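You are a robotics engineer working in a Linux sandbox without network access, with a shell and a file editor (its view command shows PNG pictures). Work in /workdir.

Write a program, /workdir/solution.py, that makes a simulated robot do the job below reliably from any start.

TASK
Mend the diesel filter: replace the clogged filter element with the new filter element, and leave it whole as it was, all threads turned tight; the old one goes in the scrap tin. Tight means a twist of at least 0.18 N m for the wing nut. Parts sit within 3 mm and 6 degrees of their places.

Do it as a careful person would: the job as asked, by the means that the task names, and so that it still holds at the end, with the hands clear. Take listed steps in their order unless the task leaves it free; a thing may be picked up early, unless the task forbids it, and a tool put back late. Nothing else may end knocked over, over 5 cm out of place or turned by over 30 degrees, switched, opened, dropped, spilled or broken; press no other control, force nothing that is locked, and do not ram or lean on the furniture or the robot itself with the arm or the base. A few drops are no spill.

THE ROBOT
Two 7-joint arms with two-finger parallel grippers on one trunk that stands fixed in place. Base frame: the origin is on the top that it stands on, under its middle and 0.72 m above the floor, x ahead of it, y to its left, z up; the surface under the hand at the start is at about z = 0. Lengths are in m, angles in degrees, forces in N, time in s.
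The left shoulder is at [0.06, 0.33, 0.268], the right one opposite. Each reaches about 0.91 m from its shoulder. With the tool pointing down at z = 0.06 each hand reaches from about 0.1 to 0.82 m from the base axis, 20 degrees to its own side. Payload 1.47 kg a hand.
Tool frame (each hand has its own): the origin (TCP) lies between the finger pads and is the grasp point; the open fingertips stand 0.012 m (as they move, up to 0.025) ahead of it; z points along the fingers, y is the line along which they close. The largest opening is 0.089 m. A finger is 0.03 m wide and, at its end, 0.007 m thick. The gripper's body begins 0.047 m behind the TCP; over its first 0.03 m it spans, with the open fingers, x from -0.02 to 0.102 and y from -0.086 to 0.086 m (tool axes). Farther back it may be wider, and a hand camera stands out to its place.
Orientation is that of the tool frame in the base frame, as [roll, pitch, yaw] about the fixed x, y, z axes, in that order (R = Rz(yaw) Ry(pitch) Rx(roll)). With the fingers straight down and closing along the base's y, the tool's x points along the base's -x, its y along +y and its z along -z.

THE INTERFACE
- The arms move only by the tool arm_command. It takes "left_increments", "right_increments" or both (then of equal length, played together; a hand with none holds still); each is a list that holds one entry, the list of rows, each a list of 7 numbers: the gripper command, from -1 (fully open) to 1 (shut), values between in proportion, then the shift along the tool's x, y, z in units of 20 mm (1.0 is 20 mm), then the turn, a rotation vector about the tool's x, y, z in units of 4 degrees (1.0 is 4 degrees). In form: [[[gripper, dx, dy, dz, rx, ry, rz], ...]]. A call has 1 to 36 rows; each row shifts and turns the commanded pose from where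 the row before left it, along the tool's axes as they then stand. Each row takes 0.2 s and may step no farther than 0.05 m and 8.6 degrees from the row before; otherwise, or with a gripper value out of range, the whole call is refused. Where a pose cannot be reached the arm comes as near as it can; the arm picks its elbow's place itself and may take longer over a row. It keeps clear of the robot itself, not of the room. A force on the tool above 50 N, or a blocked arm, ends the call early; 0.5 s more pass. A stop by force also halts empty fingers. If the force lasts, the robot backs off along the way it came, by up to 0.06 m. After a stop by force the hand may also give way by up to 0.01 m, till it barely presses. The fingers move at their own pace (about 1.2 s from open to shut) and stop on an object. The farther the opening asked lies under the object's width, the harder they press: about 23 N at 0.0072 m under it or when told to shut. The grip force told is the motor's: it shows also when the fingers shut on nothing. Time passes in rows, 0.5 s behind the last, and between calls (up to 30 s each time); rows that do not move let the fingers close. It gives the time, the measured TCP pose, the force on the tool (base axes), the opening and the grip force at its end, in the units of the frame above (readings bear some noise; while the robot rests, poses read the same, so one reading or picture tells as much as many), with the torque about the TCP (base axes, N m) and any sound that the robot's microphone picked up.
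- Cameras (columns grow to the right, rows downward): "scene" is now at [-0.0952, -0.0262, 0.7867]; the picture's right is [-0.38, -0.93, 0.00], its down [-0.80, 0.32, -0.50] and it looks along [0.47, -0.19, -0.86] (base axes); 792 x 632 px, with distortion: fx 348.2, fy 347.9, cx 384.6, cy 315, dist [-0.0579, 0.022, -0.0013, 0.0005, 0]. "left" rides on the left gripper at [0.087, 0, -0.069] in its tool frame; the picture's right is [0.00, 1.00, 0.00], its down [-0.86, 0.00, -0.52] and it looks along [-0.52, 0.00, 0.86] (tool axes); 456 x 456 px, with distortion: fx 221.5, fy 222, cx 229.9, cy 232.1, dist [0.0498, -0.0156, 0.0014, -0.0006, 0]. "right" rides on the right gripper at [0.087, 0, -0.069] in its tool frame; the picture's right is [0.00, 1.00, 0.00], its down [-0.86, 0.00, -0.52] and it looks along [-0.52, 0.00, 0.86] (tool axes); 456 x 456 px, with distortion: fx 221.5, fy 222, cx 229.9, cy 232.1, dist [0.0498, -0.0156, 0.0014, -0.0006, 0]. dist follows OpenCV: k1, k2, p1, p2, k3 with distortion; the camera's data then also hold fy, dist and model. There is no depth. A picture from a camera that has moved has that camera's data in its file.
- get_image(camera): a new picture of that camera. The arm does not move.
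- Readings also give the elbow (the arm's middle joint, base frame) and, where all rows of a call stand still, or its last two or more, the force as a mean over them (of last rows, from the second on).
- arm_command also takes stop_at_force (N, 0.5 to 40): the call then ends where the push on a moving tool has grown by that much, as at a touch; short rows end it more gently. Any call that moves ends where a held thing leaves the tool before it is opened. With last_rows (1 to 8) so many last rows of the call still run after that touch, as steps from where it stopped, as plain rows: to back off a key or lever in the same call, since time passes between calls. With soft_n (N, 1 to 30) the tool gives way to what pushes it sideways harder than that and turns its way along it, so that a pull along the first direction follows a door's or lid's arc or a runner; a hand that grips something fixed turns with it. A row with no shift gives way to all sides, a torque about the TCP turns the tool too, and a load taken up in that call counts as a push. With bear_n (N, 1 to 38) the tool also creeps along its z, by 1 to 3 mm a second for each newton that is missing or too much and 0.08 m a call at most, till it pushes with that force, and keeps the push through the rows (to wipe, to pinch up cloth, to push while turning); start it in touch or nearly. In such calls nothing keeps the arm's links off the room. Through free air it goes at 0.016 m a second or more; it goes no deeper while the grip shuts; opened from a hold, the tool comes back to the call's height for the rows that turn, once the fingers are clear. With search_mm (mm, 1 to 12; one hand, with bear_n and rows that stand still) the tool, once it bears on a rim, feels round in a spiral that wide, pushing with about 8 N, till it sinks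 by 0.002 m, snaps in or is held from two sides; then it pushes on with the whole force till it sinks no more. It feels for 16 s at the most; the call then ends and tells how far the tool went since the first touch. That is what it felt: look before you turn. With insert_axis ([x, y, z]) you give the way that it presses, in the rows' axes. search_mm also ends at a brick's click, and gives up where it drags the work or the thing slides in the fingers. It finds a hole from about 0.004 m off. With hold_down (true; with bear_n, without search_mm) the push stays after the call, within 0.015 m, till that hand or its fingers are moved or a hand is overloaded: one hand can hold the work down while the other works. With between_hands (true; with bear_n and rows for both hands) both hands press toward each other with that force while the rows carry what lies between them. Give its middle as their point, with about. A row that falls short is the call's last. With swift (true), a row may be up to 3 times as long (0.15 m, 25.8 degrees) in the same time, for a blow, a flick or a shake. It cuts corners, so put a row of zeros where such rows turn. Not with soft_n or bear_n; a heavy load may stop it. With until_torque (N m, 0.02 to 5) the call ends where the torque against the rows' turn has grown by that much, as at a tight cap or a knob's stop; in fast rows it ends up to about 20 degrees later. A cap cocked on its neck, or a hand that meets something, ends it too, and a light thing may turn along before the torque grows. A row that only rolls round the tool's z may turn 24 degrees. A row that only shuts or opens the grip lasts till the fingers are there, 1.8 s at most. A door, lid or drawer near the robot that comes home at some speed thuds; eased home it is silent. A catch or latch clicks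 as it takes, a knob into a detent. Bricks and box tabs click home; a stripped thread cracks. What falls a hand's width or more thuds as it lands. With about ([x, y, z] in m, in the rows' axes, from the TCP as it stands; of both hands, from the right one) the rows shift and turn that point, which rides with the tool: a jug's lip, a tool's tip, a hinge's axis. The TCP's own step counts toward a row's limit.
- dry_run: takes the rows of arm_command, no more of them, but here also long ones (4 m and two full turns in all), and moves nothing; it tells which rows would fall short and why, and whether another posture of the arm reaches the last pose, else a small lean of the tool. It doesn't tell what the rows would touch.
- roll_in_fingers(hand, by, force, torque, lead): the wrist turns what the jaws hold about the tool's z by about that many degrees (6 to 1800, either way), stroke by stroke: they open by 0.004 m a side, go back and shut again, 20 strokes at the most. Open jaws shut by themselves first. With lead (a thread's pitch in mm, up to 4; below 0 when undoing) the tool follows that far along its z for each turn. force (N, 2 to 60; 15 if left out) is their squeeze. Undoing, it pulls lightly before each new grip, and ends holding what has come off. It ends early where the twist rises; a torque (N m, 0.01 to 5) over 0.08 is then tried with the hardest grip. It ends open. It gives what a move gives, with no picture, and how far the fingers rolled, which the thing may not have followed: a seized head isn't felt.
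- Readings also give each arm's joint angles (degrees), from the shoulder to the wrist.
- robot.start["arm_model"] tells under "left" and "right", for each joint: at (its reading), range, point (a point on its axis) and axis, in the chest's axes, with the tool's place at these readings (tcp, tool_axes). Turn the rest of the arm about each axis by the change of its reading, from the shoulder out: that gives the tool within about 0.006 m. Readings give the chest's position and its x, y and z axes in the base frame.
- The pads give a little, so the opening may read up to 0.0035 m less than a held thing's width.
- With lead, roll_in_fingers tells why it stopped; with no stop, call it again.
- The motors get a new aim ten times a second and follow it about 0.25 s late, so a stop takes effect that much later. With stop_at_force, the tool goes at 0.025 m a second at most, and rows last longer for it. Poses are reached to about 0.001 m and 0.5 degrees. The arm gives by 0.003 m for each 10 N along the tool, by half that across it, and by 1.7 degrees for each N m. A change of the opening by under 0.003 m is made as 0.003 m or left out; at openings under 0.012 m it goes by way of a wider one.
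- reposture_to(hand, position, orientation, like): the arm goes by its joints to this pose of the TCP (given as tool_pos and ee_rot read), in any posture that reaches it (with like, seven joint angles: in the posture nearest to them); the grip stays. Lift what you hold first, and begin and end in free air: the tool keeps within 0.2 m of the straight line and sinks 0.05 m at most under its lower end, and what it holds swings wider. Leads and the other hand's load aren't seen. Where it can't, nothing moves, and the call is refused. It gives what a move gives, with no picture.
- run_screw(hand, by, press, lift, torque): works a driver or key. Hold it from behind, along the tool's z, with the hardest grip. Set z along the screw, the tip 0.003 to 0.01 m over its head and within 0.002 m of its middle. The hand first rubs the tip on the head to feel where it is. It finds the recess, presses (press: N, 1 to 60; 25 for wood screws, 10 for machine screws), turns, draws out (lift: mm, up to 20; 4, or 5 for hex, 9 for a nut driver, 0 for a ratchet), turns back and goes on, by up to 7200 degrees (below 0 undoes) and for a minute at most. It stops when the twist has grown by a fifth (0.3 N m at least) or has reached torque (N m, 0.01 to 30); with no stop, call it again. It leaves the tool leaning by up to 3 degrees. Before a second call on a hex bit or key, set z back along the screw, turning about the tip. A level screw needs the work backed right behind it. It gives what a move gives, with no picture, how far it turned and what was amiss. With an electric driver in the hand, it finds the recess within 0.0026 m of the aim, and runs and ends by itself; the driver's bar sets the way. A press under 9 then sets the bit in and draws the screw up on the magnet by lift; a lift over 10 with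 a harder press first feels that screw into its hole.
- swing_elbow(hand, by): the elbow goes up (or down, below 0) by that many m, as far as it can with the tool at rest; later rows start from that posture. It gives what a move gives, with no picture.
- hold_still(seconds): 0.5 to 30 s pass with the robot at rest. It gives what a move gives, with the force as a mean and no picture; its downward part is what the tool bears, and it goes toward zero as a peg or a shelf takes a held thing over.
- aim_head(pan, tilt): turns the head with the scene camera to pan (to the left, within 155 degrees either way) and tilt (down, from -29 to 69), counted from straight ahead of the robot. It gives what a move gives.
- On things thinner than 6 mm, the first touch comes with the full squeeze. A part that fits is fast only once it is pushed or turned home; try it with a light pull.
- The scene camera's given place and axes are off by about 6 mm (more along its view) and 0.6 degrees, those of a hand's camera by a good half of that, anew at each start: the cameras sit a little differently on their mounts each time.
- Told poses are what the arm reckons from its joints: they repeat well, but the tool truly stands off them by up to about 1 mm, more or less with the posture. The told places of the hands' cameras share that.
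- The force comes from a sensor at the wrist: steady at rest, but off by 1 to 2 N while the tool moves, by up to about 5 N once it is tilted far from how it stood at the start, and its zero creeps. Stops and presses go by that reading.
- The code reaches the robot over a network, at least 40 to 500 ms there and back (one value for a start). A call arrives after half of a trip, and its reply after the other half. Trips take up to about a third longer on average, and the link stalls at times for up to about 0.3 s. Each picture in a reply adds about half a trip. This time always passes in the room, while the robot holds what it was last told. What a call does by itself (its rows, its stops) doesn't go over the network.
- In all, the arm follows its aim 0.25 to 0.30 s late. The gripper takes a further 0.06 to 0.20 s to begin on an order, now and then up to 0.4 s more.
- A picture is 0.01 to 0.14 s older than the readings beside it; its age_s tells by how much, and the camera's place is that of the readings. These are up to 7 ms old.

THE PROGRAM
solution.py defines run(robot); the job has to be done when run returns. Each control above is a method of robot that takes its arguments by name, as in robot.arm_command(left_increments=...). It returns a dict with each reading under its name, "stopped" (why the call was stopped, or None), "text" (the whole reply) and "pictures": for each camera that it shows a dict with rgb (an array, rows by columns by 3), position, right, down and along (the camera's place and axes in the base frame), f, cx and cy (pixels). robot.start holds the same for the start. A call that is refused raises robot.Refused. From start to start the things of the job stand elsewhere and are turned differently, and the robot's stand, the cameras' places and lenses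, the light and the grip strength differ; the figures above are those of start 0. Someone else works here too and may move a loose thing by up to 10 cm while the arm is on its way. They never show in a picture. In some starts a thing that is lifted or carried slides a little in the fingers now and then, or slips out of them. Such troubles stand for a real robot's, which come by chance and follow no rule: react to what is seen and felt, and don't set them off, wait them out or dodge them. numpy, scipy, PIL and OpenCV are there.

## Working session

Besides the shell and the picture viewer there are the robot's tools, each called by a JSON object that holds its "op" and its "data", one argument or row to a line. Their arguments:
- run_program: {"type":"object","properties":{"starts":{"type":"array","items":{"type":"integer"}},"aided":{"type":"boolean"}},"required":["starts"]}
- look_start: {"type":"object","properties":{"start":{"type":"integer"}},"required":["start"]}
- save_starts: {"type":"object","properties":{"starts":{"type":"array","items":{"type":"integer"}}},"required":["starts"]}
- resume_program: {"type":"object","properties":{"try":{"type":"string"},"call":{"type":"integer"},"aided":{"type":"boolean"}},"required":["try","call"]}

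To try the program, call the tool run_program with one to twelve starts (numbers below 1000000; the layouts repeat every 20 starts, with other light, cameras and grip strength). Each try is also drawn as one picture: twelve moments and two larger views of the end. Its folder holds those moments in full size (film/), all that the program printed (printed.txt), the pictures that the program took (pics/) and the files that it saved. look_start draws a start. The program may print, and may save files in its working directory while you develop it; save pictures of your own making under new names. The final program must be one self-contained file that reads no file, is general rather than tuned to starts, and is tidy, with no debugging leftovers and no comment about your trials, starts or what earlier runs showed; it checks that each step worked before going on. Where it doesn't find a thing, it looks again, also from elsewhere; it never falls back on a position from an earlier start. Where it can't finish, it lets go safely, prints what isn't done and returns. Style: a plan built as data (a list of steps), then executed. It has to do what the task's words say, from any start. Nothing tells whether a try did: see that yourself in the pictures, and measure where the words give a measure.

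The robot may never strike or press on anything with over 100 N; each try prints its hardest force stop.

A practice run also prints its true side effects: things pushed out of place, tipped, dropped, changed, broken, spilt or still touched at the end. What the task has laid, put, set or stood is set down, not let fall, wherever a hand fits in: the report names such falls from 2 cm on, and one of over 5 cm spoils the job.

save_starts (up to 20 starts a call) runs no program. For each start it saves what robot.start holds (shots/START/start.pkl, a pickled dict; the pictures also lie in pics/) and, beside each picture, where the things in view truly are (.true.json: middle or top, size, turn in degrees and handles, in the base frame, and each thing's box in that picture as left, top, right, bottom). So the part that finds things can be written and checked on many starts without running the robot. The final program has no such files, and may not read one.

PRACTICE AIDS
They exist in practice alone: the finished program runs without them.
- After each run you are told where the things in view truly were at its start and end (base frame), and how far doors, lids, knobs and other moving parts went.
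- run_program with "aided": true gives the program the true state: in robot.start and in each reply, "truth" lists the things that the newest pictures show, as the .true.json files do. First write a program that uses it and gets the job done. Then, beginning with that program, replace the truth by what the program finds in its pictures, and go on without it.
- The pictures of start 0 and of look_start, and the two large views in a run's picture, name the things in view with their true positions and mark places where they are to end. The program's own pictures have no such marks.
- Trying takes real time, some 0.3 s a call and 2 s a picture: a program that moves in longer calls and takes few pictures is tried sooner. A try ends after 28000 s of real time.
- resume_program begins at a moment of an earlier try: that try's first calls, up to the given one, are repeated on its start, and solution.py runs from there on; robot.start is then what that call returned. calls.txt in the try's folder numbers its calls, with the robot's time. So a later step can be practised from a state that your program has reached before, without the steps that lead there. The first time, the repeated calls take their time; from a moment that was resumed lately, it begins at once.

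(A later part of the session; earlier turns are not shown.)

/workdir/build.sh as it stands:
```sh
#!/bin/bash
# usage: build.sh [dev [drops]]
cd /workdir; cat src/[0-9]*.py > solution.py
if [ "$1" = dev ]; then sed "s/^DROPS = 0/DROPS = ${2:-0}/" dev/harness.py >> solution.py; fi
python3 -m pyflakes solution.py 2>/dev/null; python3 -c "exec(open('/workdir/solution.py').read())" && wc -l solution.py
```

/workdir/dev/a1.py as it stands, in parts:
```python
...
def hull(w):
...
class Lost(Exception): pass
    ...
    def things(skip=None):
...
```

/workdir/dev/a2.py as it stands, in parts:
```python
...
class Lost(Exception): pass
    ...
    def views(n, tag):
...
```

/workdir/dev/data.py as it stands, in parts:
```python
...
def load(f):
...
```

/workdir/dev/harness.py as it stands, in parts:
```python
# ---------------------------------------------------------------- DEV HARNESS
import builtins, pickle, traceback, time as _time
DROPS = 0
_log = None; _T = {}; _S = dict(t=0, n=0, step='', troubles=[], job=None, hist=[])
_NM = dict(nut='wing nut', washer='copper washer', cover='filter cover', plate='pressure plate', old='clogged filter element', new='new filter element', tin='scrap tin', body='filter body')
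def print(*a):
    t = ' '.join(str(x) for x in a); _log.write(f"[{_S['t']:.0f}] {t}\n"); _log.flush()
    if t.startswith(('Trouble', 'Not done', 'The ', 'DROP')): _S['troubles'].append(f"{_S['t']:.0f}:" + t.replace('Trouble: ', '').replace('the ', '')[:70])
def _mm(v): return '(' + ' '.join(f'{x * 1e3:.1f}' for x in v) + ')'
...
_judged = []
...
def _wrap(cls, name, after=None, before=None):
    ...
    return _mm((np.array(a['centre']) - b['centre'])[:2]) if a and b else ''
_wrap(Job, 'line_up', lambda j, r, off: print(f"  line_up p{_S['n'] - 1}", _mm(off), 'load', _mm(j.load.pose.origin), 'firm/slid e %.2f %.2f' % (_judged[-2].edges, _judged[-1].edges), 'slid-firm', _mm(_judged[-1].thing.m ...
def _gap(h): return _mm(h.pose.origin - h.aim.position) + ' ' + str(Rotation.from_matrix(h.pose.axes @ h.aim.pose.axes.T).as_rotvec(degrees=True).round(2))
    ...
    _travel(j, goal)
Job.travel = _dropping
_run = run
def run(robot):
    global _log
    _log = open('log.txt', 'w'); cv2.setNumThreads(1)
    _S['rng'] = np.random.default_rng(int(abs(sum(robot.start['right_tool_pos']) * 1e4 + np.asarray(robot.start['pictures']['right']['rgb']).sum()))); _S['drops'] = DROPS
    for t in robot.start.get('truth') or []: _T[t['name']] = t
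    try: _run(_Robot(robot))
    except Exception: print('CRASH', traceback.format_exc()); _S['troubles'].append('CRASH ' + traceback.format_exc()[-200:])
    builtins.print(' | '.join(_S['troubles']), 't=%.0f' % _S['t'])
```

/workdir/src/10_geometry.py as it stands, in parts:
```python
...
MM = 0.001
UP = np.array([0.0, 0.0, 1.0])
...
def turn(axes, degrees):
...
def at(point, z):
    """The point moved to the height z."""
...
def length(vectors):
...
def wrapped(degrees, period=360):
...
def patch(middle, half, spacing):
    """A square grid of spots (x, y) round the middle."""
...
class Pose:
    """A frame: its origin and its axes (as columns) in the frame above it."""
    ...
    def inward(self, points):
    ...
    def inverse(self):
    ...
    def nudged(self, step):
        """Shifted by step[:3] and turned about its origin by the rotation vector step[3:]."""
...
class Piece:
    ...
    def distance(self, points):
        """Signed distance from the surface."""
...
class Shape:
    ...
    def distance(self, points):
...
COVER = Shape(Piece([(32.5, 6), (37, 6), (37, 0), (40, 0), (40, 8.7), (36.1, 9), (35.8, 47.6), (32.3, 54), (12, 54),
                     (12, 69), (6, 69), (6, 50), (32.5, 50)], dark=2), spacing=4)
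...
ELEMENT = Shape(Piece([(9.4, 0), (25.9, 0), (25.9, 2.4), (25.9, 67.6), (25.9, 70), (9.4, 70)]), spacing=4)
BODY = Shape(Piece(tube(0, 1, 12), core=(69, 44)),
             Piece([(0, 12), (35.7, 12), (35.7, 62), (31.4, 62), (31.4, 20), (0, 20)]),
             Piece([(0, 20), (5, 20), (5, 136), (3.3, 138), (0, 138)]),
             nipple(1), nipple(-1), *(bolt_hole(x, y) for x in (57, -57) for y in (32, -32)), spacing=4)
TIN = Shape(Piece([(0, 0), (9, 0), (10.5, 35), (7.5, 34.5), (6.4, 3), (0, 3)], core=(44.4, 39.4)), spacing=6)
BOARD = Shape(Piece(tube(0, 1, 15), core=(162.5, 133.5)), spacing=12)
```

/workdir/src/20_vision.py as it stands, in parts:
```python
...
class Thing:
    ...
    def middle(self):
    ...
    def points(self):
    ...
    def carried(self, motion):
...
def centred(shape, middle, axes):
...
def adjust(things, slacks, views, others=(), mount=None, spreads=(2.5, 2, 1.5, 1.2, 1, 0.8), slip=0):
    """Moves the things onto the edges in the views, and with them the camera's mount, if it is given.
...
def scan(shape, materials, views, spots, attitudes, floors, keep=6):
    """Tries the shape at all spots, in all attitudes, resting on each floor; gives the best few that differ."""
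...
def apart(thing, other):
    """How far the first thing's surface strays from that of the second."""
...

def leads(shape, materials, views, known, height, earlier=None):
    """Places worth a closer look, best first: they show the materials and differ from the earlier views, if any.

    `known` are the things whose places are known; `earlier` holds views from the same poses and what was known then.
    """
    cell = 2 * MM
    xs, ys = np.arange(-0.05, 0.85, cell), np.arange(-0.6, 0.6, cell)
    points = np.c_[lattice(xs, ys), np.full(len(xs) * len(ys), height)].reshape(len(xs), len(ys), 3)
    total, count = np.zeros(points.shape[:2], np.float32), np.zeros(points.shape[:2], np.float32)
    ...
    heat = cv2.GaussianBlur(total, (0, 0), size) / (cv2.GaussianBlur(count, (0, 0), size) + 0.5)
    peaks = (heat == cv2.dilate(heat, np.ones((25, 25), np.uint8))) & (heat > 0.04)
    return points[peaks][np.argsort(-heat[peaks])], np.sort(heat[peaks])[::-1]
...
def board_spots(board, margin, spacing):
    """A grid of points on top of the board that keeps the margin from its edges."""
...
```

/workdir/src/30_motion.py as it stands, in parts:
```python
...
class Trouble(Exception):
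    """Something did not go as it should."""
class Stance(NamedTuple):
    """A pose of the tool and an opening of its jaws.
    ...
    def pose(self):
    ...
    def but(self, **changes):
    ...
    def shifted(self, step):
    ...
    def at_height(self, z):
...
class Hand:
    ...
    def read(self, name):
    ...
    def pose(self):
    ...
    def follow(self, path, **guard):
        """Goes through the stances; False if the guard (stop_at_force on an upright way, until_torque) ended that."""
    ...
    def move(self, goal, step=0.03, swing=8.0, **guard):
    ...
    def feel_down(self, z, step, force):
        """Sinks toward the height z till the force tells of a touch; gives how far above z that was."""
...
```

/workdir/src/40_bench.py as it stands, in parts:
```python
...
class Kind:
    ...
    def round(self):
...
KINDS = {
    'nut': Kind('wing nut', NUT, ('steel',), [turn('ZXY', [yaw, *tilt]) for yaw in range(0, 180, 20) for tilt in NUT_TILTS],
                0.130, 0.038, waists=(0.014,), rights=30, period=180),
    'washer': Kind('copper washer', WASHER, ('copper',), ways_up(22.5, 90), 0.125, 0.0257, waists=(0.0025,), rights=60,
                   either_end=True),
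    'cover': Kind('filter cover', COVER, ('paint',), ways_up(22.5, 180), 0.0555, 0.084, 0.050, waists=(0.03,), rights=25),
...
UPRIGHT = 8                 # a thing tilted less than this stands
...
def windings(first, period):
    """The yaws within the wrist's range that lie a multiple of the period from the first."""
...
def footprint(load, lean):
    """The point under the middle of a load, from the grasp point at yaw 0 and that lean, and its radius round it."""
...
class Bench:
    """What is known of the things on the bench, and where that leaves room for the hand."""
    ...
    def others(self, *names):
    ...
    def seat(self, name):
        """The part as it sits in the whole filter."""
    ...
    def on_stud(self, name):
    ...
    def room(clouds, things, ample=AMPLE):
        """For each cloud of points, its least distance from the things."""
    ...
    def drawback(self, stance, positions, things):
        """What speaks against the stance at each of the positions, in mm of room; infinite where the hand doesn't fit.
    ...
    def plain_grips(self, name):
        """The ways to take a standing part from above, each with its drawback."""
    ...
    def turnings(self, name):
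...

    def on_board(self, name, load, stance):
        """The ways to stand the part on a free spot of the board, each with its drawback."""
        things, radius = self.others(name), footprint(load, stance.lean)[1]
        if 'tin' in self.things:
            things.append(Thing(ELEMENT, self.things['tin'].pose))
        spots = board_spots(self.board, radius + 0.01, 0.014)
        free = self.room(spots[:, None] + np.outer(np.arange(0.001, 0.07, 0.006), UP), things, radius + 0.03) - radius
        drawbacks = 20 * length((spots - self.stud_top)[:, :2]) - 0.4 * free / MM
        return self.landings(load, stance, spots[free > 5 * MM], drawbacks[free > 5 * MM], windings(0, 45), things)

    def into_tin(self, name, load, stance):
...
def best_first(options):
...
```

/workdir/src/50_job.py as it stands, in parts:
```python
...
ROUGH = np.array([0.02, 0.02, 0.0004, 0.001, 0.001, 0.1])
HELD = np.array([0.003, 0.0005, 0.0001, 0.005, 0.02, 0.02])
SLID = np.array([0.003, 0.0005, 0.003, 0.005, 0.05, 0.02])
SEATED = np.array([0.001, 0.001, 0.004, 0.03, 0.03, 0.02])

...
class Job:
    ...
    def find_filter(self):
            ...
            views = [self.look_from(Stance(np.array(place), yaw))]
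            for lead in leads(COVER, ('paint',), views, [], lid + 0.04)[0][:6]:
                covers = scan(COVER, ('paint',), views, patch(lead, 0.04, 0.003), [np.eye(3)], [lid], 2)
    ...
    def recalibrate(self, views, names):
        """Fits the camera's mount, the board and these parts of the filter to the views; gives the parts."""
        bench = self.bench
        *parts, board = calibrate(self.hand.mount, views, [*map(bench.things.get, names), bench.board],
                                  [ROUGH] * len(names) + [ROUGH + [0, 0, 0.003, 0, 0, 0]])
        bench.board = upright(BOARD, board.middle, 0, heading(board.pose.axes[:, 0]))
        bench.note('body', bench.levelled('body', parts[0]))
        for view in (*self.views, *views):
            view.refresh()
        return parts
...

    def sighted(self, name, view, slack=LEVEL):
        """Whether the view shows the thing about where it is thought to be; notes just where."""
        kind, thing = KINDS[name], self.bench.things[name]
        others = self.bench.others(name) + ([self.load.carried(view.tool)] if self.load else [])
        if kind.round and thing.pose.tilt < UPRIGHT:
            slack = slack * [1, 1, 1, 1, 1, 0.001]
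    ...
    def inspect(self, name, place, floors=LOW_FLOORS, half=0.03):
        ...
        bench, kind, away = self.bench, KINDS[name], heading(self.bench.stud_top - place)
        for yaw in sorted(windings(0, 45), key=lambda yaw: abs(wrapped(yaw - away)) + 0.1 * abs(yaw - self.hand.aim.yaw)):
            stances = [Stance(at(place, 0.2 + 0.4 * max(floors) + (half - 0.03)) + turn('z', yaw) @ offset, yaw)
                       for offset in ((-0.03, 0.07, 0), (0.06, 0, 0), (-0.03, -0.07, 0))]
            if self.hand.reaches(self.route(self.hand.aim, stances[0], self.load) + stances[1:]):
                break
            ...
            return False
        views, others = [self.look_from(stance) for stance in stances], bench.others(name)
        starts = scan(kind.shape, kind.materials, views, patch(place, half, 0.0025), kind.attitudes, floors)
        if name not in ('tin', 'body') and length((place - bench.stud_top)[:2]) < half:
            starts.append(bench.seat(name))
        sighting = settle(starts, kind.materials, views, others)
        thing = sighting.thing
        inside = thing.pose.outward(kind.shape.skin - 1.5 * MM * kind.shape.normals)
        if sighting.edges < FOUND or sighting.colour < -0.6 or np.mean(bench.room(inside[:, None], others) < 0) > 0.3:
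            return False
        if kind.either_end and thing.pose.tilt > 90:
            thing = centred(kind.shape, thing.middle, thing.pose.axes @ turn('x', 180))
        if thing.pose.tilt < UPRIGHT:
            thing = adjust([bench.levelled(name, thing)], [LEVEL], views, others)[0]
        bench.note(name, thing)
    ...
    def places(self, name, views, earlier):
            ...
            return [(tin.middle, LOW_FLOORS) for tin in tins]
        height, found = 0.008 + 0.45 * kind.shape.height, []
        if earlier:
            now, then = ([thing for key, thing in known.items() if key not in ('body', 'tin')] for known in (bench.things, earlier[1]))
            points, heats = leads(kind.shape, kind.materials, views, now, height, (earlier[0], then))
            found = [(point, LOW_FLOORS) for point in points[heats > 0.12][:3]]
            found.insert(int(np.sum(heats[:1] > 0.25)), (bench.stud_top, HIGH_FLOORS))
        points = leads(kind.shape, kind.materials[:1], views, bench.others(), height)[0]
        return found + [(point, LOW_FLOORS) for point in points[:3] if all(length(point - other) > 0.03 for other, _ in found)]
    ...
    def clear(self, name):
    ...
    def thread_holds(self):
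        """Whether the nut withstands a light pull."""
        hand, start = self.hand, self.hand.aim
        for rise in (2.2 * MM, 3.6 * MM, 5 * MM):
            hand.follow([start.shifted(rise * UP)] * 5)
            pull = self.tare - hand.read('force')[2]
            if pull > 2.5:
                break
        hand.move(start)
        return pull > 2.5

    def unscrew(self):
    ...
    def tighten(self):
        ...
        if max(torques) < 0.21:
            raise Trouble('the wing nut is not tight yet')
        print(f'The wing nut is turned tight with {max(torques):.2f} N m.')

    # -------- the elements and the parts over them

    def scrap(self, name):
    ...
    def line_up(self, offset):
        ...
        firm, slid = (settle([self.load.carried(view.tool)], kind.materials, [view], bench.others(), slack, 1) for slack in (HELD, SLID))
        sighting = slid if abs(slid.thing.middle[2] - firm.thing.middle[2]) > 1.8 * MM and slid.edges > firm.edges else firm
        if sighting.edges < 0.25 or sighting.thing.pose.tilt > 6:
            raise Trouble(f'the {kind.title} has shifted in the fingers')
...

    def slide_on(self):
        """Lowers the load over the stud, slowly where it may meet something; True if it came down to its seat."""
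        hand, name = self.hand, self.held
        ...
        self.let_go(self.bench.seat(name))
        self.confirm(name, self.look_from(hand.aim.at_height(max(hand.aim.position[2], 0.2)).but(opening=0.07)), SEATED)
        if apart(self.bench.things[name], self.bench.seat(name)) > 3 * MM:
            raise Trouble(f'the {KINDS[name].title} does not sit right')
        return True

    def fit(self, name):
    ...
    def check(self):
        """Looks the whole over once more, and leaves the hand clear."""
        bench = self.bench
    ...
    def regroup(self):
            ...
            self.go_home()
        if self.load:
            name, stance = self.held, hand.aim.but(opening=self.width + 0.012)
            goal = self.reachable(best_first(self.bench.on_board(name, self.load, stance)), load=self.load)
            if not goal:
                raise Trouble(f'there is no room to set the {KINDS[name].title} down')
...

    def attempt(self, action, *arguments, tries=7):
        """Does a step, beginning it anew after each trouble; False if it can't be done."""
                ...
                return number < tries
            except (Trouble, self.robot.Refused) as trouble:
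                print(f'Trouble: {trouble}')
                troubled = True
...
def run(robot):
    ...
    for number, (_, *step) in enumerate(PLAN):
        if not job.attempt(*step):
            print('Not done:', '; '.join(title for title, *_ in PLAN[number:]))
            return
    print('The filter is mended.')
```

View /workdir/runs/015_start105/film.png

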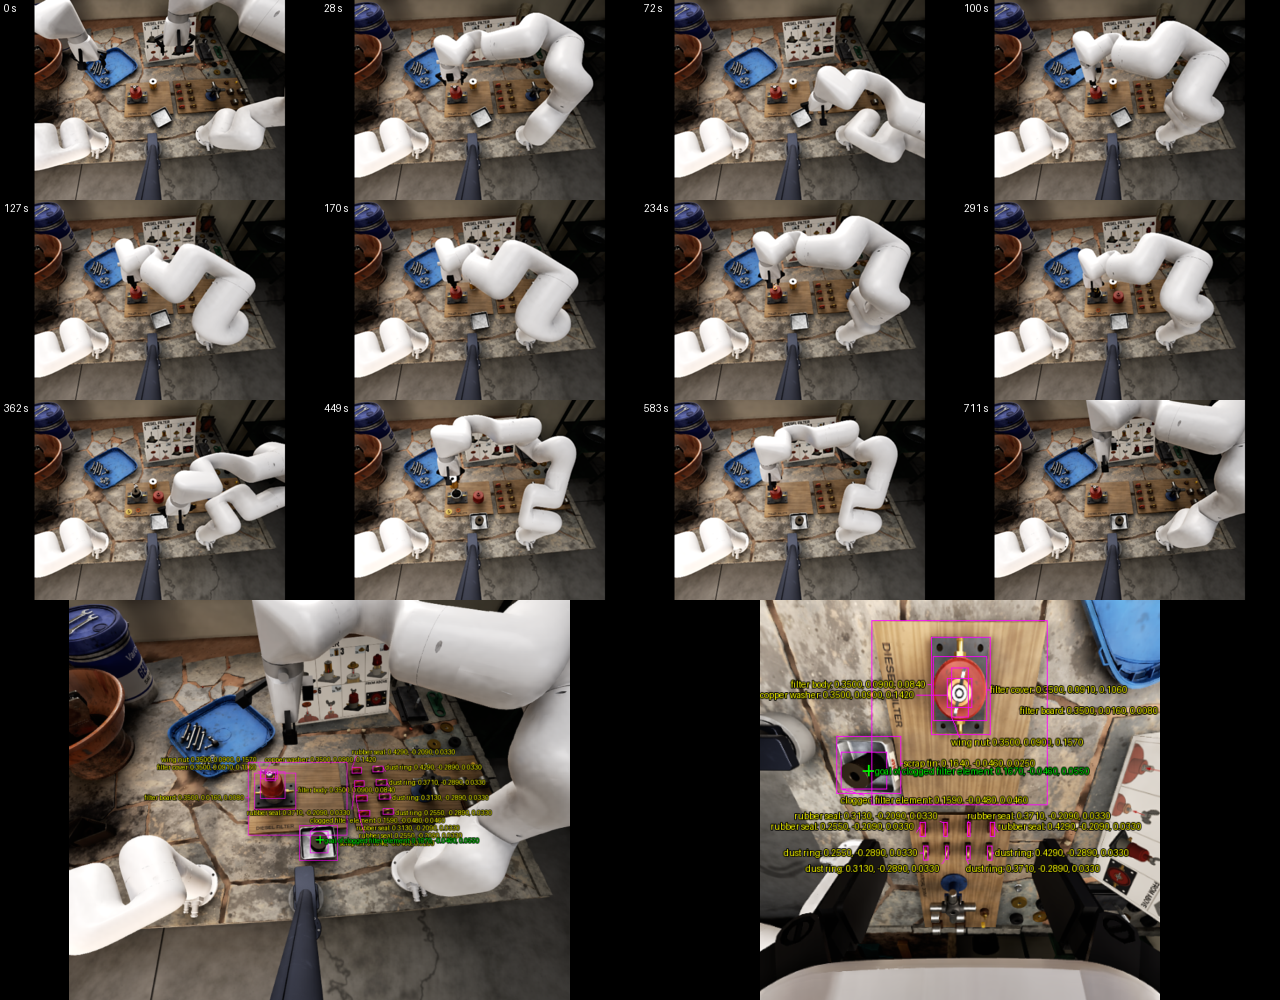

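```bash
cd /workdir && cat > dev/sub.py <<'E'
def sub(path, old, new):
    s=open(path).read(); assert s.count(old)==1, (path, s.count(old), old); open(path,'w').write(s.replace(old,new))
G,V,M,B,J,H=['/workdir/'+p for p in ('src/10_geometry.py','src/20_vision.py','src/30_motion.py','src/40_bench.py','src/50_job.py','dev/harness.py')]
E
python3 - <<'E'
exec(open('/workdir/dev/sub.py').read())
sub(J,'''        """Whether the nut withstands a light pull."""
        hand, start = self.hand, self.hand.aim
        for rise in (2.2 * MM, 3.6 * MM, 5 * MM):
            hand.follow([start.shifted(rise * UP)] * 5)
            pull = self.tare - hand.read('force')[2]
            if pull > 2.5:
                break
        hand.move(start)
        return pull > 2.5
''','''        """Whether the nut withstands a light pull; if not, it stays lifted off the stud."""
        hand, start = self.hand, self.hand.aim
        for rise in (2.2 * MM, 3.6 * MM, 5 * MM):
            hand.follow([start.shifted(rise * UP)] * 5)
            if self.tare - hand.read('force')[2] > 2.5:
                return hand.move(start)
        return False
''')
sub(J,"HELD = np.array([0.003, 0.0005, 0.0001, 0.005, 0.02, 0.02])","HELD = np.array([0.001, 0.0005, 0.0001, 0.002, 0.002, 0.02])")
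sub(J,"SEATED = np.array([0.001, 0.001, 0.004, 0.03, 0.03, 0.02])","SEATED = np.array([0.0002, 0.0002, 0.004, 0.03, 0.03, 0.02])")
sub(J,"        sighting = slid if abs(slid.thing.middle[2] - firm.thing.middle[2]) > 1.8 * MM and slid.edges > firm.edges else firm\n",
"        sighting = slid if slid.edges > firm.edges + (0.02 if apart(slid.thing, firm.thing) > 3 * MM else 0.12) else firm\n")
sub(J,'''        self.confirm(name, self.look_from(hand.aim.at_height(max(hand.aim.position[2], 0.2)).but(opening=0.07)), SEATED)
        if apart(self.bench.things[name], self.bench.seat(name)) > 3 * MM:
            raise Trouble(f'the {KINDS[name].title} does not sit right')
        return True
''','''        if not self.sits(name):
            raise Trouble(f'the {KINDS[name].title} does not sit right')
        return True
''')
sub(J,'''    def slide_on(self):
''','''    def sits(self, name):
        """Whether a look from above shows the part down on its seat."""
        bench, aim = self.bench, self.hand.aim
        view = self.look_from(Stance(at(bench.stud_top, max(aim.position[2], 0.21)), aim.yaw, opening=0.07))
        self.confirm('body', view)
        expected = Thing(KINDS[name].shape, Pose(bench.seat(name).pose.origin, bench.things[name].pose.axes))
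        self.confirm(name, view, SEATED)
        if apart(bench.things[name], expected) > 3 * MM:
            return False
        bench.things[name] = expected
        return True

    def slide_on(self):
''')
sub(J,'''            raise Trouble('the wing nut is not tight yet')
''','''            raise Trouble('the wing nut is not tight yet')
        if not self.sits('nut'):
            self.clear('nut')
            raise Trouble('the wing nut jammed before it was down')
''')
sub(J,'''        bench = self.bench
        view = self.look_from(Stance(at(bench.stud_top, 0.22), 0))
        for name in ('body', 'cover', 'nut'):
            self.confirm(name, view, LEVEL if name == 'body' else SEATED)
        if abs(bench.things['nut'].pose.origin[2] - bench.seat('nut').pose.origin[2]) > 3 * MM:
            raise Trouble('the wing nut stands too high')
        if not''','''        bench = self.bench
        if not''')
sub(J,'"""Looks the whole over once more, and leaves the hand clear."""','"""Makes sure that the clogged element is still in the tin, and leaves the hand clear."""')
sub(J,'''        if name not in ('tin', 'body') and length((place - bench.stud_top)[:2]) < half:
            starts.append(bench.seat(name))
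''','''        if kind.seat and length((place - bench.stud_top)[:2]) < half:
            ways = [np.eye(3)] if kind.round else KINDS['body'].attitudes
            heights = bench.seat(name).pose.origin[2] + np.arange(0, 0.009, 0.002)
            starts += scan(kind.shape, kind.materials, views, patch(bench.stud_top, MM, MM), ways, heights, 1)
''')
sub(J,"        if sighting.edges < FOUND or sighting.colour < -0.6 or np.mean(bench.room(inside[:, None], others) < 0) > 0.3:\n",
"        sunk = np.mean(bench.room(inside[:, None], others) < 0)\n        if sighting.edges < FOUND or sighting.colour < -0.7 or sighting.extent < 120 or sunk > 0.3:\n")
sub(J,"        if thing.pose.tilt < UPRIGHT:\n            thing = adjust(","        if thing.pose.tilt < (UPRIGHT if name != 'tin' else 3):\n            thing = adjust(")
sub(B,'''        things, radius = self.others(name), footprint(load, stance.lean)[1]
        if 'tin' in self.things:
            things.append(Thing(ELEMENT, self.things['tin'].pose))
        spots = board_spots(self.board, radius + 0.01, 0.014)
        free = self.room(spots[:, None] + np.outer(np.arange(0.001, 0.07, 0.006), UP), things, radius + 0.03) - radius
        drawbacks = 20 * length((spots - self.stud_top)[:, :2]) - 0.4 * free / MM
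        return self.landings(load, stance, spots[free > 5 * MM], drawbacks[free > 5 * MM], windings(0, 45), things)
''','''        things, booked = self.others(name), []
        if 'tin' in self.things:
            things.append(Thing(ELEMENT, self.things['tin'].pose))
        if name != 'cover' and 'cover' in self.things and self.on_stud('cover'):
            spots, drawbacks = self.free_spots(COVER.radius, things)
            booked = [Thing(COVER, Pose(spot)) for spot in spots[np.argsort(drawbacks)[:1]]]
        spots, drawbacks = self.free_spots(footprint(load, stance.lean)[1], things + booked)
        return self.landings(load, stance, spots, drawbacks, windings(0, 45), things)
''')
sub(B,'''    def on_board(self, name, load, stance):
        """The ways to stand the part on a free spot of the board, each with its drawback."""
''','''    def free_spots(self, radius, things):
        """The spots of the board that have room for something of that radius, and their drawbacks."""
        spots = board_spots(self.board, radius + 2 * MM, 0.012)
        free = self.room(spots[:, None] + np.outer(np.arange(0.001, 0.07, 0.006), UP), things, radius + 0.03) - radius
        inset = np.min(BOARD.hull.max(0)[:2] - np.abs(self.board.pose.inward(spots)[:, :2]), -1) - radius
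        drawbacks = 20 * length((spots - self.stud_top)[:, :2]) - 0.4 * (free + np.minimum(inset, 0.015)) / MM
        return spots[free > 4 * MM], drawbacks[free > 4 * MM]

    def on_board(self, name, load, stance):
        """The ways to stand the part on a free spot of the board, each with its drawback; one is kept for the cover."""
''')
E
cat /tmp/p1.py; ls shots | tr '\n' ' '
```

```text
exec(open('/workdir/dev/eng.py').read())
import json
NM={'filter body':'body','scrap tin':'tin','new filter element':'new'}
def bench_of(k):
    d=json.load(open(glob.glob(f'/workdir/shots/{k}/pics/*scene.true.json')[0])); d=d if isinstance(d,list) else d['things']; b=Bench(); T={x['name']:x for x in d}
    c=np.array(T['filter body']['centre']); b.things['body']=Thing(BODY,Pose(at(c,.015),turn('z',-90))); b.board=Thing(BOARD,Pose(at(c,0)+[0,-.075,0],turn('z',-90)))
    for n in ['old','plate','cover','washer','nut']: b.things[n]=b.seat(n)
    t=T['scrap tin']; b.things['tin']=centred(TIN,np.array(t['centre']),turn('z',t['yaw']))
    t=T['new filter element']; b.things['new']=centred(ELEMENT,np.array(t['centre']),turn('ZY',[t['yaw']-90,t['tilt']]))
    return b
if __name__=='__main__':
  for k in range(int(sys.argv[1]),20,2):
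    b=bench_of(k); F=at(b.stud_top,0); o=f'{k}:'; t0=time.time()
    if b.things['new'].pose.tilt>45:
        g,lean=best_first(b.turnings('new'))[0]; load=b.things['new'].carried(g.pose.inverse()); L=min(b.landings(load,g.but(lean=lean),b.others('new')),key=lambda o:o[0])
        b.things['new']=centred(ELEMENT,at(load.carried(L[1].pose).middle,.05),np.eye(3)); o+=f' erect y{g.yaw:.0f} l{g.lean:.0f}>{lean} {np.round(load.middle*1e3)} to {np.round((b.things["new"].middle-F)[:2]*1e3)} y{L[1].yaw:.0f} {L[0]:.0f} {time.time()-t0:.0f}s|'
    ph=Thing(ELEMENT,Pose(b.things['tin'].pose.origin))
    for n in ['nut','washer','cover','plate']:
        g=b.plain_grips(n)[0][1]; load=b.things[n].carried(g.pose.inverse()); L=min(b.landings(load,g,b.others(n)+[ph]),key=lambda o:o[0]); b.things[n]=load.carried(L[1].pose)
        o+=f' {n[0]}{np.round((b.things[n].middle-F)[:2]*1e3).astype(int)}{L[1].yaw:.0f}:{L[0]:.0f}'
    b.things['old']=ph; o+=' |'
    for n in ['new','plate','cover','washer','nut']:
        c,g=min(b.plain_grips(n),key=lambda o:o[0]); o+=f' {c:.0f}'; b.things[n]=b.seat(n)
    print(o,f'{time.time()-t0:.0f}s',flush=True)
0 1 10 11 12 13 14 15 16 17 18 19 2 3 4 5 6 7 8 9 
```

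```bash
cd /workdir && cat > /tmp/p2.py <<'E'
exec(open('/workdir/dev/eng.py').read())
import json
def bench_of(k,rng,wild):
    d=json.load(open(glob.glob(f'/workdir/shots/{k}/pics/*scene.true.json')[0])); d=d if isinstance(d,list) else d['things']; b=Bench(); T={x['name']:x for x in d}
    c=np.array(T['filter body']['centre']); b.things['body']=Thing(BODY,Pose(at(c,.015),turn('z',-90))); b.board=Thing(BOARD,Pose(at(c,0)+[0,-.075,0]+at(rng.normal(0,.001,2),0),turn('z',-90)))
    for n in ['old','plate','cover','washer','nut']: b.things[n]=b.seat(n)
    t=T['scrap tin']; b.things['tin']=centred(TIN,np.array(t['centre']),turn('z',t['yaw']))
    t=T['new filter element']; b.things['new']=centred(ELEMENT,np.array(t['centre']),turn('ZY',[t['yaw']-90,t['tilt']]))
    while wild:
        b.things['tin']=upright(TIN,c[:2]+rng.uniform([-.12,-.2],[.09,-.13]),.015,rng.uniform(0,180))
        if b.things['new'].pose.tilt<45: b.things['new']=upright(ELEMENT,c[:2]+rng.uniform([-.11,-.2],[.11,-.05]),.015)
        if b.room(b.things['new'].points[None],[b.things['tin'],b.things['body']])[0]>.01 and b.room(b.things['tin'].points[None],[b.things['body']])[0]>.005: break
    return b
rng=np.random.default_rng(int(sys.argv[1]))
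for wild in (0,1,1):
  for k in range(int(sys.argv[1]),20,2):
    b=bench_of(k,rng,wild); F=at(b.stud_top,0); o=f'{k}{"w"*wild}:'; t0=time.time()
    try:
      if b.things['new'].pose.tilt>45:
        g,lean=best_first(b.turnings('new'))[0]; load=b.things['new'].carried(g.pose.inverse()); L=min(b.on_board('new',load,g.but(lean=lean)),key=lambda o:o[0])
        b.things['new']=centred(ELEMENT,at(load.carried(L[1].pose).middle,.05),np.eye(3)); o+=f' erect {np.round((b.things["new"].middle-F)[:2]*1e3).astype(int)} {L[0]:.0f}|'
      for n in ['nut','washer','cover','plate']:
        g=b.plain_grips(n)[0][1]; load=b.things[n].carried(g.pose.inverse()); L=min(b.on_board(n,load,g),key=lambda o:o[0]); b.things[n]=load.carried(L[1].pose)
        o+=f' {n[0]}{np.round((b.things[n].middle-F)[:2]*1e3).astype(int)}{L[0]:.0f}'
      g=b.plain_grips('old')[0][1]; load=b.things['old'].carried(g.pose.inverse()); L=min(b.into_tin('old',load,g.but(opening=.064)),key=lambda o:o[0]); b.things['old']=load.carried(L[1].pose); o+=f' | {L[0]:.0f} |'
      for n in ['new','plate','cover','washer','nut']:
        c,g=min(b.plain_grips(n),key=lambda o:o[0]); o+=f' {c:.0f}'; b.things[n]=b.seat(n)
    except ValueError as e: o+=' FAIL '+n
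    print(o,f'{time.time()-t0:.0f}s',flush=True)
E
(python3 /tmp/p2.py 0 > /tmp/p2a.txt & python3 /tmp/p2.py 1 > /tmp/p2b.txt; wait); cat /tmp/p2a.txt /tmp/p2b.txt
```

```text
0: n[96 14]-26 w[-94  -2]-28 c[  56 -124]-21 p[-98 -69]-27 | -12 | -12 -12 -12 -12 -11 2s
2: n[97 14]-26 w[-93  -2]-28 c[  68 -136]-27 p[-85  52]-22 | -12 | -11 -12 -12 -12 -11 2s
4: erect [ 94 -92] -24| n[-97   3]-26 w[94 23]-27 c[  80 -184]-24 p[-99 -69]-26 | -12 | -12 -12 -12 -11 -12 3s
6: erect [ 96 -33] -24| n[97 51]-26 w[-93  -1]-28 c[  44 -147]-27 p[-97 -68]-26 | -12 | -12 -11 -12 -12 -11 3s
8: n[-97  13]-26 w[93 34]-27 c[  55 -186]-19 p[-99 -70]-26 | -12 | -12 -12 -12 -11 -12 2s
10: n[-97  14]-26 w[93 35]-27 c[ -81 -124]-25 p[ 98 -69]-27 | -12 | -10 -11 -12 -11 -12 2s
12: n[-98   2]-27 w[92 35]-27 c[  66 -124]-22 p[-101  -69]-26 | -12 | -12 -12 -12 -11 -12 2s
14: erect [-96 -82] -23| n[-97  14]-26 w[93 34]-27 c[  67 -136]-27 p[ 97 -33]-26 | -12 | -12 -11 -12 -11 -12 3s
16: erect [ 94 -81] -22| n[-97  14]-26 w[94 35]-27 c[  30 -160]-27 p[-99 -69]-27 | -12 | -12 -12 -12 -11 -12 3s
18: n[ 96 -92]-26 w[-94  -1]-28 c[   7 -147]-27 p[99  5]-27 | -12 | -12 -11 -12 -12 -11 2s
0w: n[-96   4]-26 w[94 24]-27 c[  -6 -122]-18 p[ 98 -68]-27 | -12 | -12 -11 -12 -11 -12 2s
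2w: n[-95  13]-26 w[-105  -64]-22 c[93 21]-14 p[ 99 -70]-22 | -12 | -12 -11 -11 -7 -12 1s
4w: erect [-97  13] -22| n[94 14]-25 w[104 -51]-26 c[ -70 -136]-27 p[-100  -57]-19 | -12 | -12 -11 -12 -5 -11 3s
6w: erect [ 97 -47] -22| n[98 37]-27 w[-92  -3]-28 c[ -66 -137]-27 p[-84  51]-22 | -12 | -12 -12 -12 -12 -11 3s
8w: n[98  3]-27 w[-92  -2]-28 c[  33 -136]-25 p[100 -69]-26 | -12 | -12 -11 -12 -12 -11 2s
10w: n[98  2]-27 w[-93  -2]-28 c[ -42 -148]-27 p[-97 -69]-27 | -12 | -12 -12 -12 -12 -11 2s
12w: n[-97  13]-26 w[-95 -64]-27 c[  79 -186]-24 p[97  2]-27 | -12 | -12 -11 -12 -12 -12 2s
14w: erect [-96 -23] -23| n[95 13]-26 w[-107   58]-26 c[  79 -137]-27 p[ 97 -58]-21 | -12 | -12 -9 -12 -11 -11 2s
16w: erect [ 95 -33] -22| n[-96   3]-26 w[-106  -62]-27 c[  80 -135]-27 p[98 53]-26 | -12 | -12 -11 -12 -11 -12 2s
18w: n[-95  15]-25 w[  95 -209]-23 c[94 23]-14 p[-97 -44]-22 | -12 | -12 -12 -11 -12 -12 1s
0w: n[-98   2]-27 w[92 35]-27 c[ -20 -124]-21 p[ 96 -81]-26 | -12 | -12 -10 -12 -11 -12 2s
2w: n[-97  12]-26 w[93 33]-27 c[ -81 -102]-19 p[ 97 -35]-26 | -12 | -12 -11 -12 -11 -12 2s
4w: erect [ 95 -23] -23| n[-96  13]-26 w[106  58]-26 c[  68 -137]-27 p[-98 -58]-24 | -12 | -11 -10 -12 -10 -12 3s
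6w: erect [ 95 -22] -24| n[-95  14]-26 w[106  59]-26 c[  68 -136]-27 p[-98 -57]-24 | -12 | -11 -9 -12 -10 -12 3s
8w: n[-98  13]-27 w[92 34]-27 c[ -82 -113]-22 p[ 96 -34]-21 | -12 | -12 -11 -12 -11 -12 2s
10w: n[-97  14]-26 w[-95 -63]-27 c[  92 -197]-20 p[98  3]-27 | -12 | -12 -11 -12 -12 -12 2s
12w: n[-97   3]-26 w[93 23]-27 c[  18 -184]-18 p[ 98 -56]-23 | -12 | -12 -11 -12 -11 -12 2s
14w: erect [-96  12] -22| n[95 13]-26 w[ -13 -198]-25 c[ -81 -137]-27 p[-99 -58]-18 | -12 | -12 -10 -12 -12 -11 2s
16w: erect [-96 -91] -23| n[-97   4]-26 w[93 24]-27 c[ -94 -195]-19 p[ 97 -43]-26 | -12 | -12 -11 -12 -11 -12 3s
18w: n[98  3]-27 w[-92  35]-28 c[  82 -111]-20 p[ 100 -202]-24 | -12 | -12 -11 -12 -12 -11 2s
1: erect [  83 -115] -26| n[96  3]-26 w[-94  -1]-28 c[ -18 -147]-27 p[-98 -68]-27 | -11 | -12 -12 -12 -12 -11 4s
3: erect [ 95 -82] -24| n[96 13]-26 w[-94  -3]-28 c[  43 -174]-26 p[-98 -70]-24 | -12 | -12 -12 -12 -12 -11 4sTraceback (most recent call last):
  File "/tmp/p2.py", line 17, in <module>
    b=bench_of(k,rng,wild); F=at(b.stud_top,0); o=f'{k}{"w"*wild}:'; t0=time.time()
  File "/tmp/p2.py", line 5, in bench_of
    c=np.array(T['filter body']['centre']); b.things['body']=Thing(BODY,Pose(at(c,.015),turn('z',-90))); b.board=Thing(BOARD,Pose(at(c,0)+[0,-.075,0]+at(rng.normal(0,.001,2),0),turn('z',-90)))
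               ~^^^^^^^^^^^^^^^
KeyError: 'filter body'
```

```bash
cd /workdir && python3 - <<'E'
s=open('/tmp/p2.py').read()
s=s.replace("d=json.load(open(glob.glob(f'/workdir/shots/{k}/pics/*scene.true.json')[0])); d=d if isinstance(d,list) else d['things'];","d=[json.load(open(f)) for f in glob.glob(f'/workdir/shots/{k}/pics/*.true.json')]; d=[x for e in d for x in (e if isinstance(e,list) else e['things'])];").replace("T['filter body']","(T.get('filter body') or T['filter cover'])").replace("for wild in (0,1,1)","for wild in (0,0,1,1)")
open('/tmp/p2.py','w').write(s)
E
python3 /tmp/p2.py 1 | grep -E "^(5|7|9|11|13|15|17|19):|FAIL|inf|Err"; cp /tmp/p2.py dev/park_test.py; ls runs/013_start51 | head -60 | tr '\n' ' '; ls /tmp/*.py | tr '\n' ' '
```

```text
5: n[97  3]-26 w[-93  -1]-28 c[  -5 -147]-27 p[  87 -202]-24 | -11 | -12 -12 -12 -12 -11 2s
7: n[-97   3]-26 w[94 23]-27 c[  18 -135]-22 p[ 98 -68]-27 | -12 | -12 -11 -12 -11 -12 2s
9: n[96 15]-26 w[-94  -1]-28 c[  31 -184]-20 p[-98 -69]-27 | -12 | -12 -12 -12 -12 -11 2s
11: n[-96  15]-26 w[-106  -50]-27 c[93 23]-14 p[ 98 -81]-23 | -12 | -12 -12 -11 -11 -12 2s
13: n[-97  14]-26 w[93 35]-27 c[  42 -185]-26 p[-99 -69]-26 | -12 | -12 -12 -12 -11 -12 2s
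15: n[  95 -104]-27 w[-95  -1]-28 c[   6 -147]-27 p[-99 -68]-27 | -11 | -12 -12 -12 -12 -11 3s
17: erect [ 95 -34] -22| n[-96  14]-26 w[-106  -51]-27 c[  68 -136]-27 p[98 52]-26 | -12 | -12 -11 -12 -11 -12 3s
19: n[-97  14]-26 w[93 35]-27 c[  42 -136]-22 p[ 97 -33]-26 | -12 | -12 -11 -12 -11 -12 2s
5: n[-99  12]-27 w[91 33]-27 c[  -9 -150]-27 p[-101  -59]-25 | -11 | -12 -12 -12 -11 -12 2s
7: n[-96  14]-26 w[94 35]-27 c[  18 -136]-22 p[ 98 -69]-27 | -12 | -12 -11 -12 -11 -12 2s
9: n[96 15]-26 w[-94  -1]-28 c[  31 -184]-20 p[-98 -69]-27 | -12 | -12 -12 -12 -12 -11 2s
11: n[-94  13]-25 w[-104  -52]-27 c[95 21]-14 p[100 -70]-22 | -12 | -12 -11 -11 -11 -12 2s
13: n[-96   4]-26 w[94 25]-27 c[  43 -182]-25 p[-99 -67]-26 | -12 | -12 -12 -12 -11 -12 2s
15: n[  85 -116]-27 w[-93  -1]-28 c[  -6 -147]-27 p[-98 -68]-27 | -11 | -12 -12 -12 -12 -11 2s
17: erect [ 94 -35] -22| n[-96  13]-26 w[-106  -52]-27 c[  67 -137]-27 p[98 51]-26 | -12 | -12 -11 -12 -11 -12 3s
19: n[96 14]-26 w[-94  -2]-28 c[  43 -136]-21 p[-98 -69]-26 | -12 | -12 -12 -12 -12 -11 2s
000_survey0.pk 001_survey_ref.pk 002_survey_ref.pk 003_survey_ref.pk 004_survey_ref.pk 005_cal.pk 006_cal.pk 007_cal.pk 008_cal.pk 009_cal.pk 010_cal.pk 011_nut_around0.pk 012_nut_grip.pk 013_nut_lifted.pk 014_nut_held.pk 015_nut_fell.pk 016_nut_high.pk 017_nut_hover.pk 018_nut_around.pk 019_nut_grip.pk 020_nut_lifted.pk 021_nut_fell.pk 022_nut_high.pk 023_nut_hover.pk 024_nut_around.pk 025_nut_grip.pk 026_nut_lifted.pk 027_nut_held.pk 028_nut_fell.pk 029_nut_odd.pk 030_nut_odd.pk 031_nut_odd.pk 032_nut_odd_near.pk 033_look.pk 034_washer_hover.pk 035_washer_around.pk 036_washer_grip.pk 037_washer_lifted.pk 038_washer_held.pk 039_washer_fell.pk 040_washer_high.pk 041_washer_hover.pk 042_washer_around.pk 043_washer_grip.pk 044_washer_lifted.pk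 045_washer_fell.pk 046_washer_high.pk 047_washer_hover.pk 048_washer_around.pk 049_washer_grip.pk 050_washer_lifted.pk 051_washer_held.pk 052_washer_fell.pk 053_washer_odd.pk 054_washer_odd.pk 055_washer_odd.pk 056_washer_odd_near.pk 057_survey_washer.pk 058_survey_washer.pk 059_survey_washer.pk /tmp/f1.py /tmp/h1.py /tmp/h2.py /tmp/h3.py /tmp/k1.py /tmp/p1.py /tmp/p2.py /tmp/t1.py /tmp/t2.py /tmp/t3.py /tmp/t4.py /tmp/t5.py /tmp/t6.py /tmp/t7.py /tmp/t8.py /tmp/v1.py /tmp/v10.py /tmp/v11.py /tmp/v12.py /tmp/v13.py /tmp/v2.py /tmp/v3.py /tmp/v4.py /tmp/v5.py /tmp/v6.py /tmp/v7.py /tmp/v8.py /tmp/v9.py /tmp/w.py 
```

```bash
cd /workdir && python3 - <<'E'
exec(open('/workdir/dev/sub.py').read())
sub(V,'''def leads(shape, materials, views, known, height, earlier=None):
    """Places worth a closer look, best first: they show the materials and differ from the earlier views, if any.

    `known` are the things whose places are known; `earlier` holds views from the same poses and what was known then.
    """
    cell = 2 * MM
    xs, ys = np.arange(-0.05, 0.85, cell), np.arange(-0.6, 0.6, cell)
''','''def leads(shape, materials, views, known, around, earlier=None):
    """Places worth a closer look, best first: they show the materials and differ from the earlier views, if any.

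    They lie level with the point `around`, and those near it count more. `known` are the things whose
    places are known; `earlier` holds views from the same poses and what was known then.
    """
    cell, height = 2 * MM, around[2]
    xs, ys = np.arange(0, 0.8, cell), np.arange(-0.55, 0.55, cell)
''')
sub(V,"    peaks = (heat == cv2.dilate(","    heat = (heat / (1 + (length(points - around) / 0.4) ** 4)).astype(np.float32)\n    peaks = (heat == cv2.dilate(")
sub(J,"leads(COVER, ('paint',), views, [], lid + 0.04)","leads(COVER, ('paint',), views, [], at(place, lid + 0.04))")
sub(J,"        height, found = 0.008 + 0.45 * kind.shape.height, []\n","        around, found = at(bench.board.middle, 0.008 + 0.45 * kind.shape.height), []\n")
sub(J,"views, now, height, (earlier[0], then))","views, now, around, (earlier[0], then))")
sub(J,"views, bench.others(), height)[0]","views, bench.others(), around)[0]")
sub(J,'''        for yaw in sorted(windings(0, 45), key=lambda yaw: abs(wrapped(yaw - away)) + 0.1 * abs(yaw - self.hand.aim.yaw)):
            stances = [Stance(at(place, 0.2 + 0.4 * max(floors) + (half - 0.03)) + turn('z', yaw) @ offset, yaw)
                       for offset in ((-0.03, 0.07, 0), (0.06, 0, 0), (-0.03, -0.07, 0))]
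''','''        far_out = np.clip(bench.board.distance(at(place, 0.007)) - 0.1, 0, 0.11)
        eye = at(place, 0.2 + max(0.4 * max(floors), half - 0.03, far_out, self.load.points[:, 2].max() if self.load else 0))
        for yaw in sorted(windings(0, 45), key=lambda yaw: abs(wrapped(yaw - away)) + 0.1 * abs(yaw - self.hand.aim.yaw)):
            stances = [Stance(eye + turn('z', yaw) @ offset, yaw) for offset in ((-0.03, 0.07, 0), (0.06, 0, 0), (-0.03, -0.07, 0))]
''')
sub(J,"        views, others = [self.look_from(stance) for stance in stances], bench.others(name)\n","        views = [self.look_from(stance) for stance in stances]\n        others = self.in_the_way(name, views)\n")
sub(J,'''        kind, thing = KINDS[name], self.bench.things[name]
        others = self.bench.others(name) + ([self.load.carried(view.tool)] if self.load else [])
''','''        kind, thing, others = KINDS[name], self.bench.things[name], self.in_the_way(name, [view])
''')
sub(J,'''    def sighted(self, name, view, slack=LEVEL):
''','''    def in_the_way(self, name, views):
        """All that may hide the thing in these views."""
        return self.bench.others(name) + [self.load.carried(view.tool) for view in views if self.load]

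    def sighted(self, name, view, slack=LEVEL):
''')
sub(J,'''        if self.load:
            name, stance = self.held, hand.aim.but(opening=self.width + 0.012)
''','''        if self.load:
            self.locate('tin')
            name, stance = self.held, hand.aim.but(opening=self.width + 0.012)
''')
sub(J,'''    def attempt(self, action''','''    def leave_off(self):
        """Lowers what the hand may still hold till it rests on something, and lets go."""
        with suppress(Trouble, self.robot.Refused):
            if self.load:
                self.hand.feel_down(0, 0.004, 3)
                self.let_go(self.load.carried(self.hand.aim.pose))

    def attempt(self, action''')
sub(J,"            except (Trouble, self.robot.Refused) as trouble:\n","            except (Trouble, self.robot.Refused, ValueError, LookupError) as trouble:\n")
sub(J,"        if not job.attempt(*step):\n","        if not job.attempt(*step):\n            job.leave_off()\n")
sub(H,"    if t.startswith(('Trouble', 'Not done', 'The ', 'DROP')):","    if t.startswith('Trouble') and isinstance(sys.exc_info()[1], (ValueError, LookupError)): _log.write(traceback.format_exc()); t = 'Trouble: BUG ' + t\n    if t.startswith(('Trouble', 'Not done', 'The ', 'DROP', 'FAULT')):")
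sub(H,"import builtins, pickle,","import sys, builtins, pickle,")
sub(H,"Job.travel = _dropping\n",'''Job.travel = _dropping
_confirm = Job.confirm
def _faulty(j, name, view, *a):
    if DROPS and name == 'tin' and not _S.get('tin') and _S['rng'].random() < 0.25:
        _S['tin'] = 1; print('FAULT tin'); j.bench.things['tin'] = j.bench.things['tin'].nudged([0.05, 0.04, 0, 0, 0, 0])
    _confirm(j, name, view, *a)
Job.confirm = _faulty
_wrap(Job, 'regroup', lambda j, r: print('  regrouped; truth', {k: (_T[n]['centre'], _T[n]['tilt']) for k, n in _NM.items() if n in _T and k not in j.bench.things}))
''')
sub(H,"'tilt %.0f' % _judged[-1].thing.pose.tilt, 'true","'tilt %.0f' % _judged[-1].thing.pose.tilt, 'true")
E
./build.sh dev 2
```

```text
1700 solution.py
```

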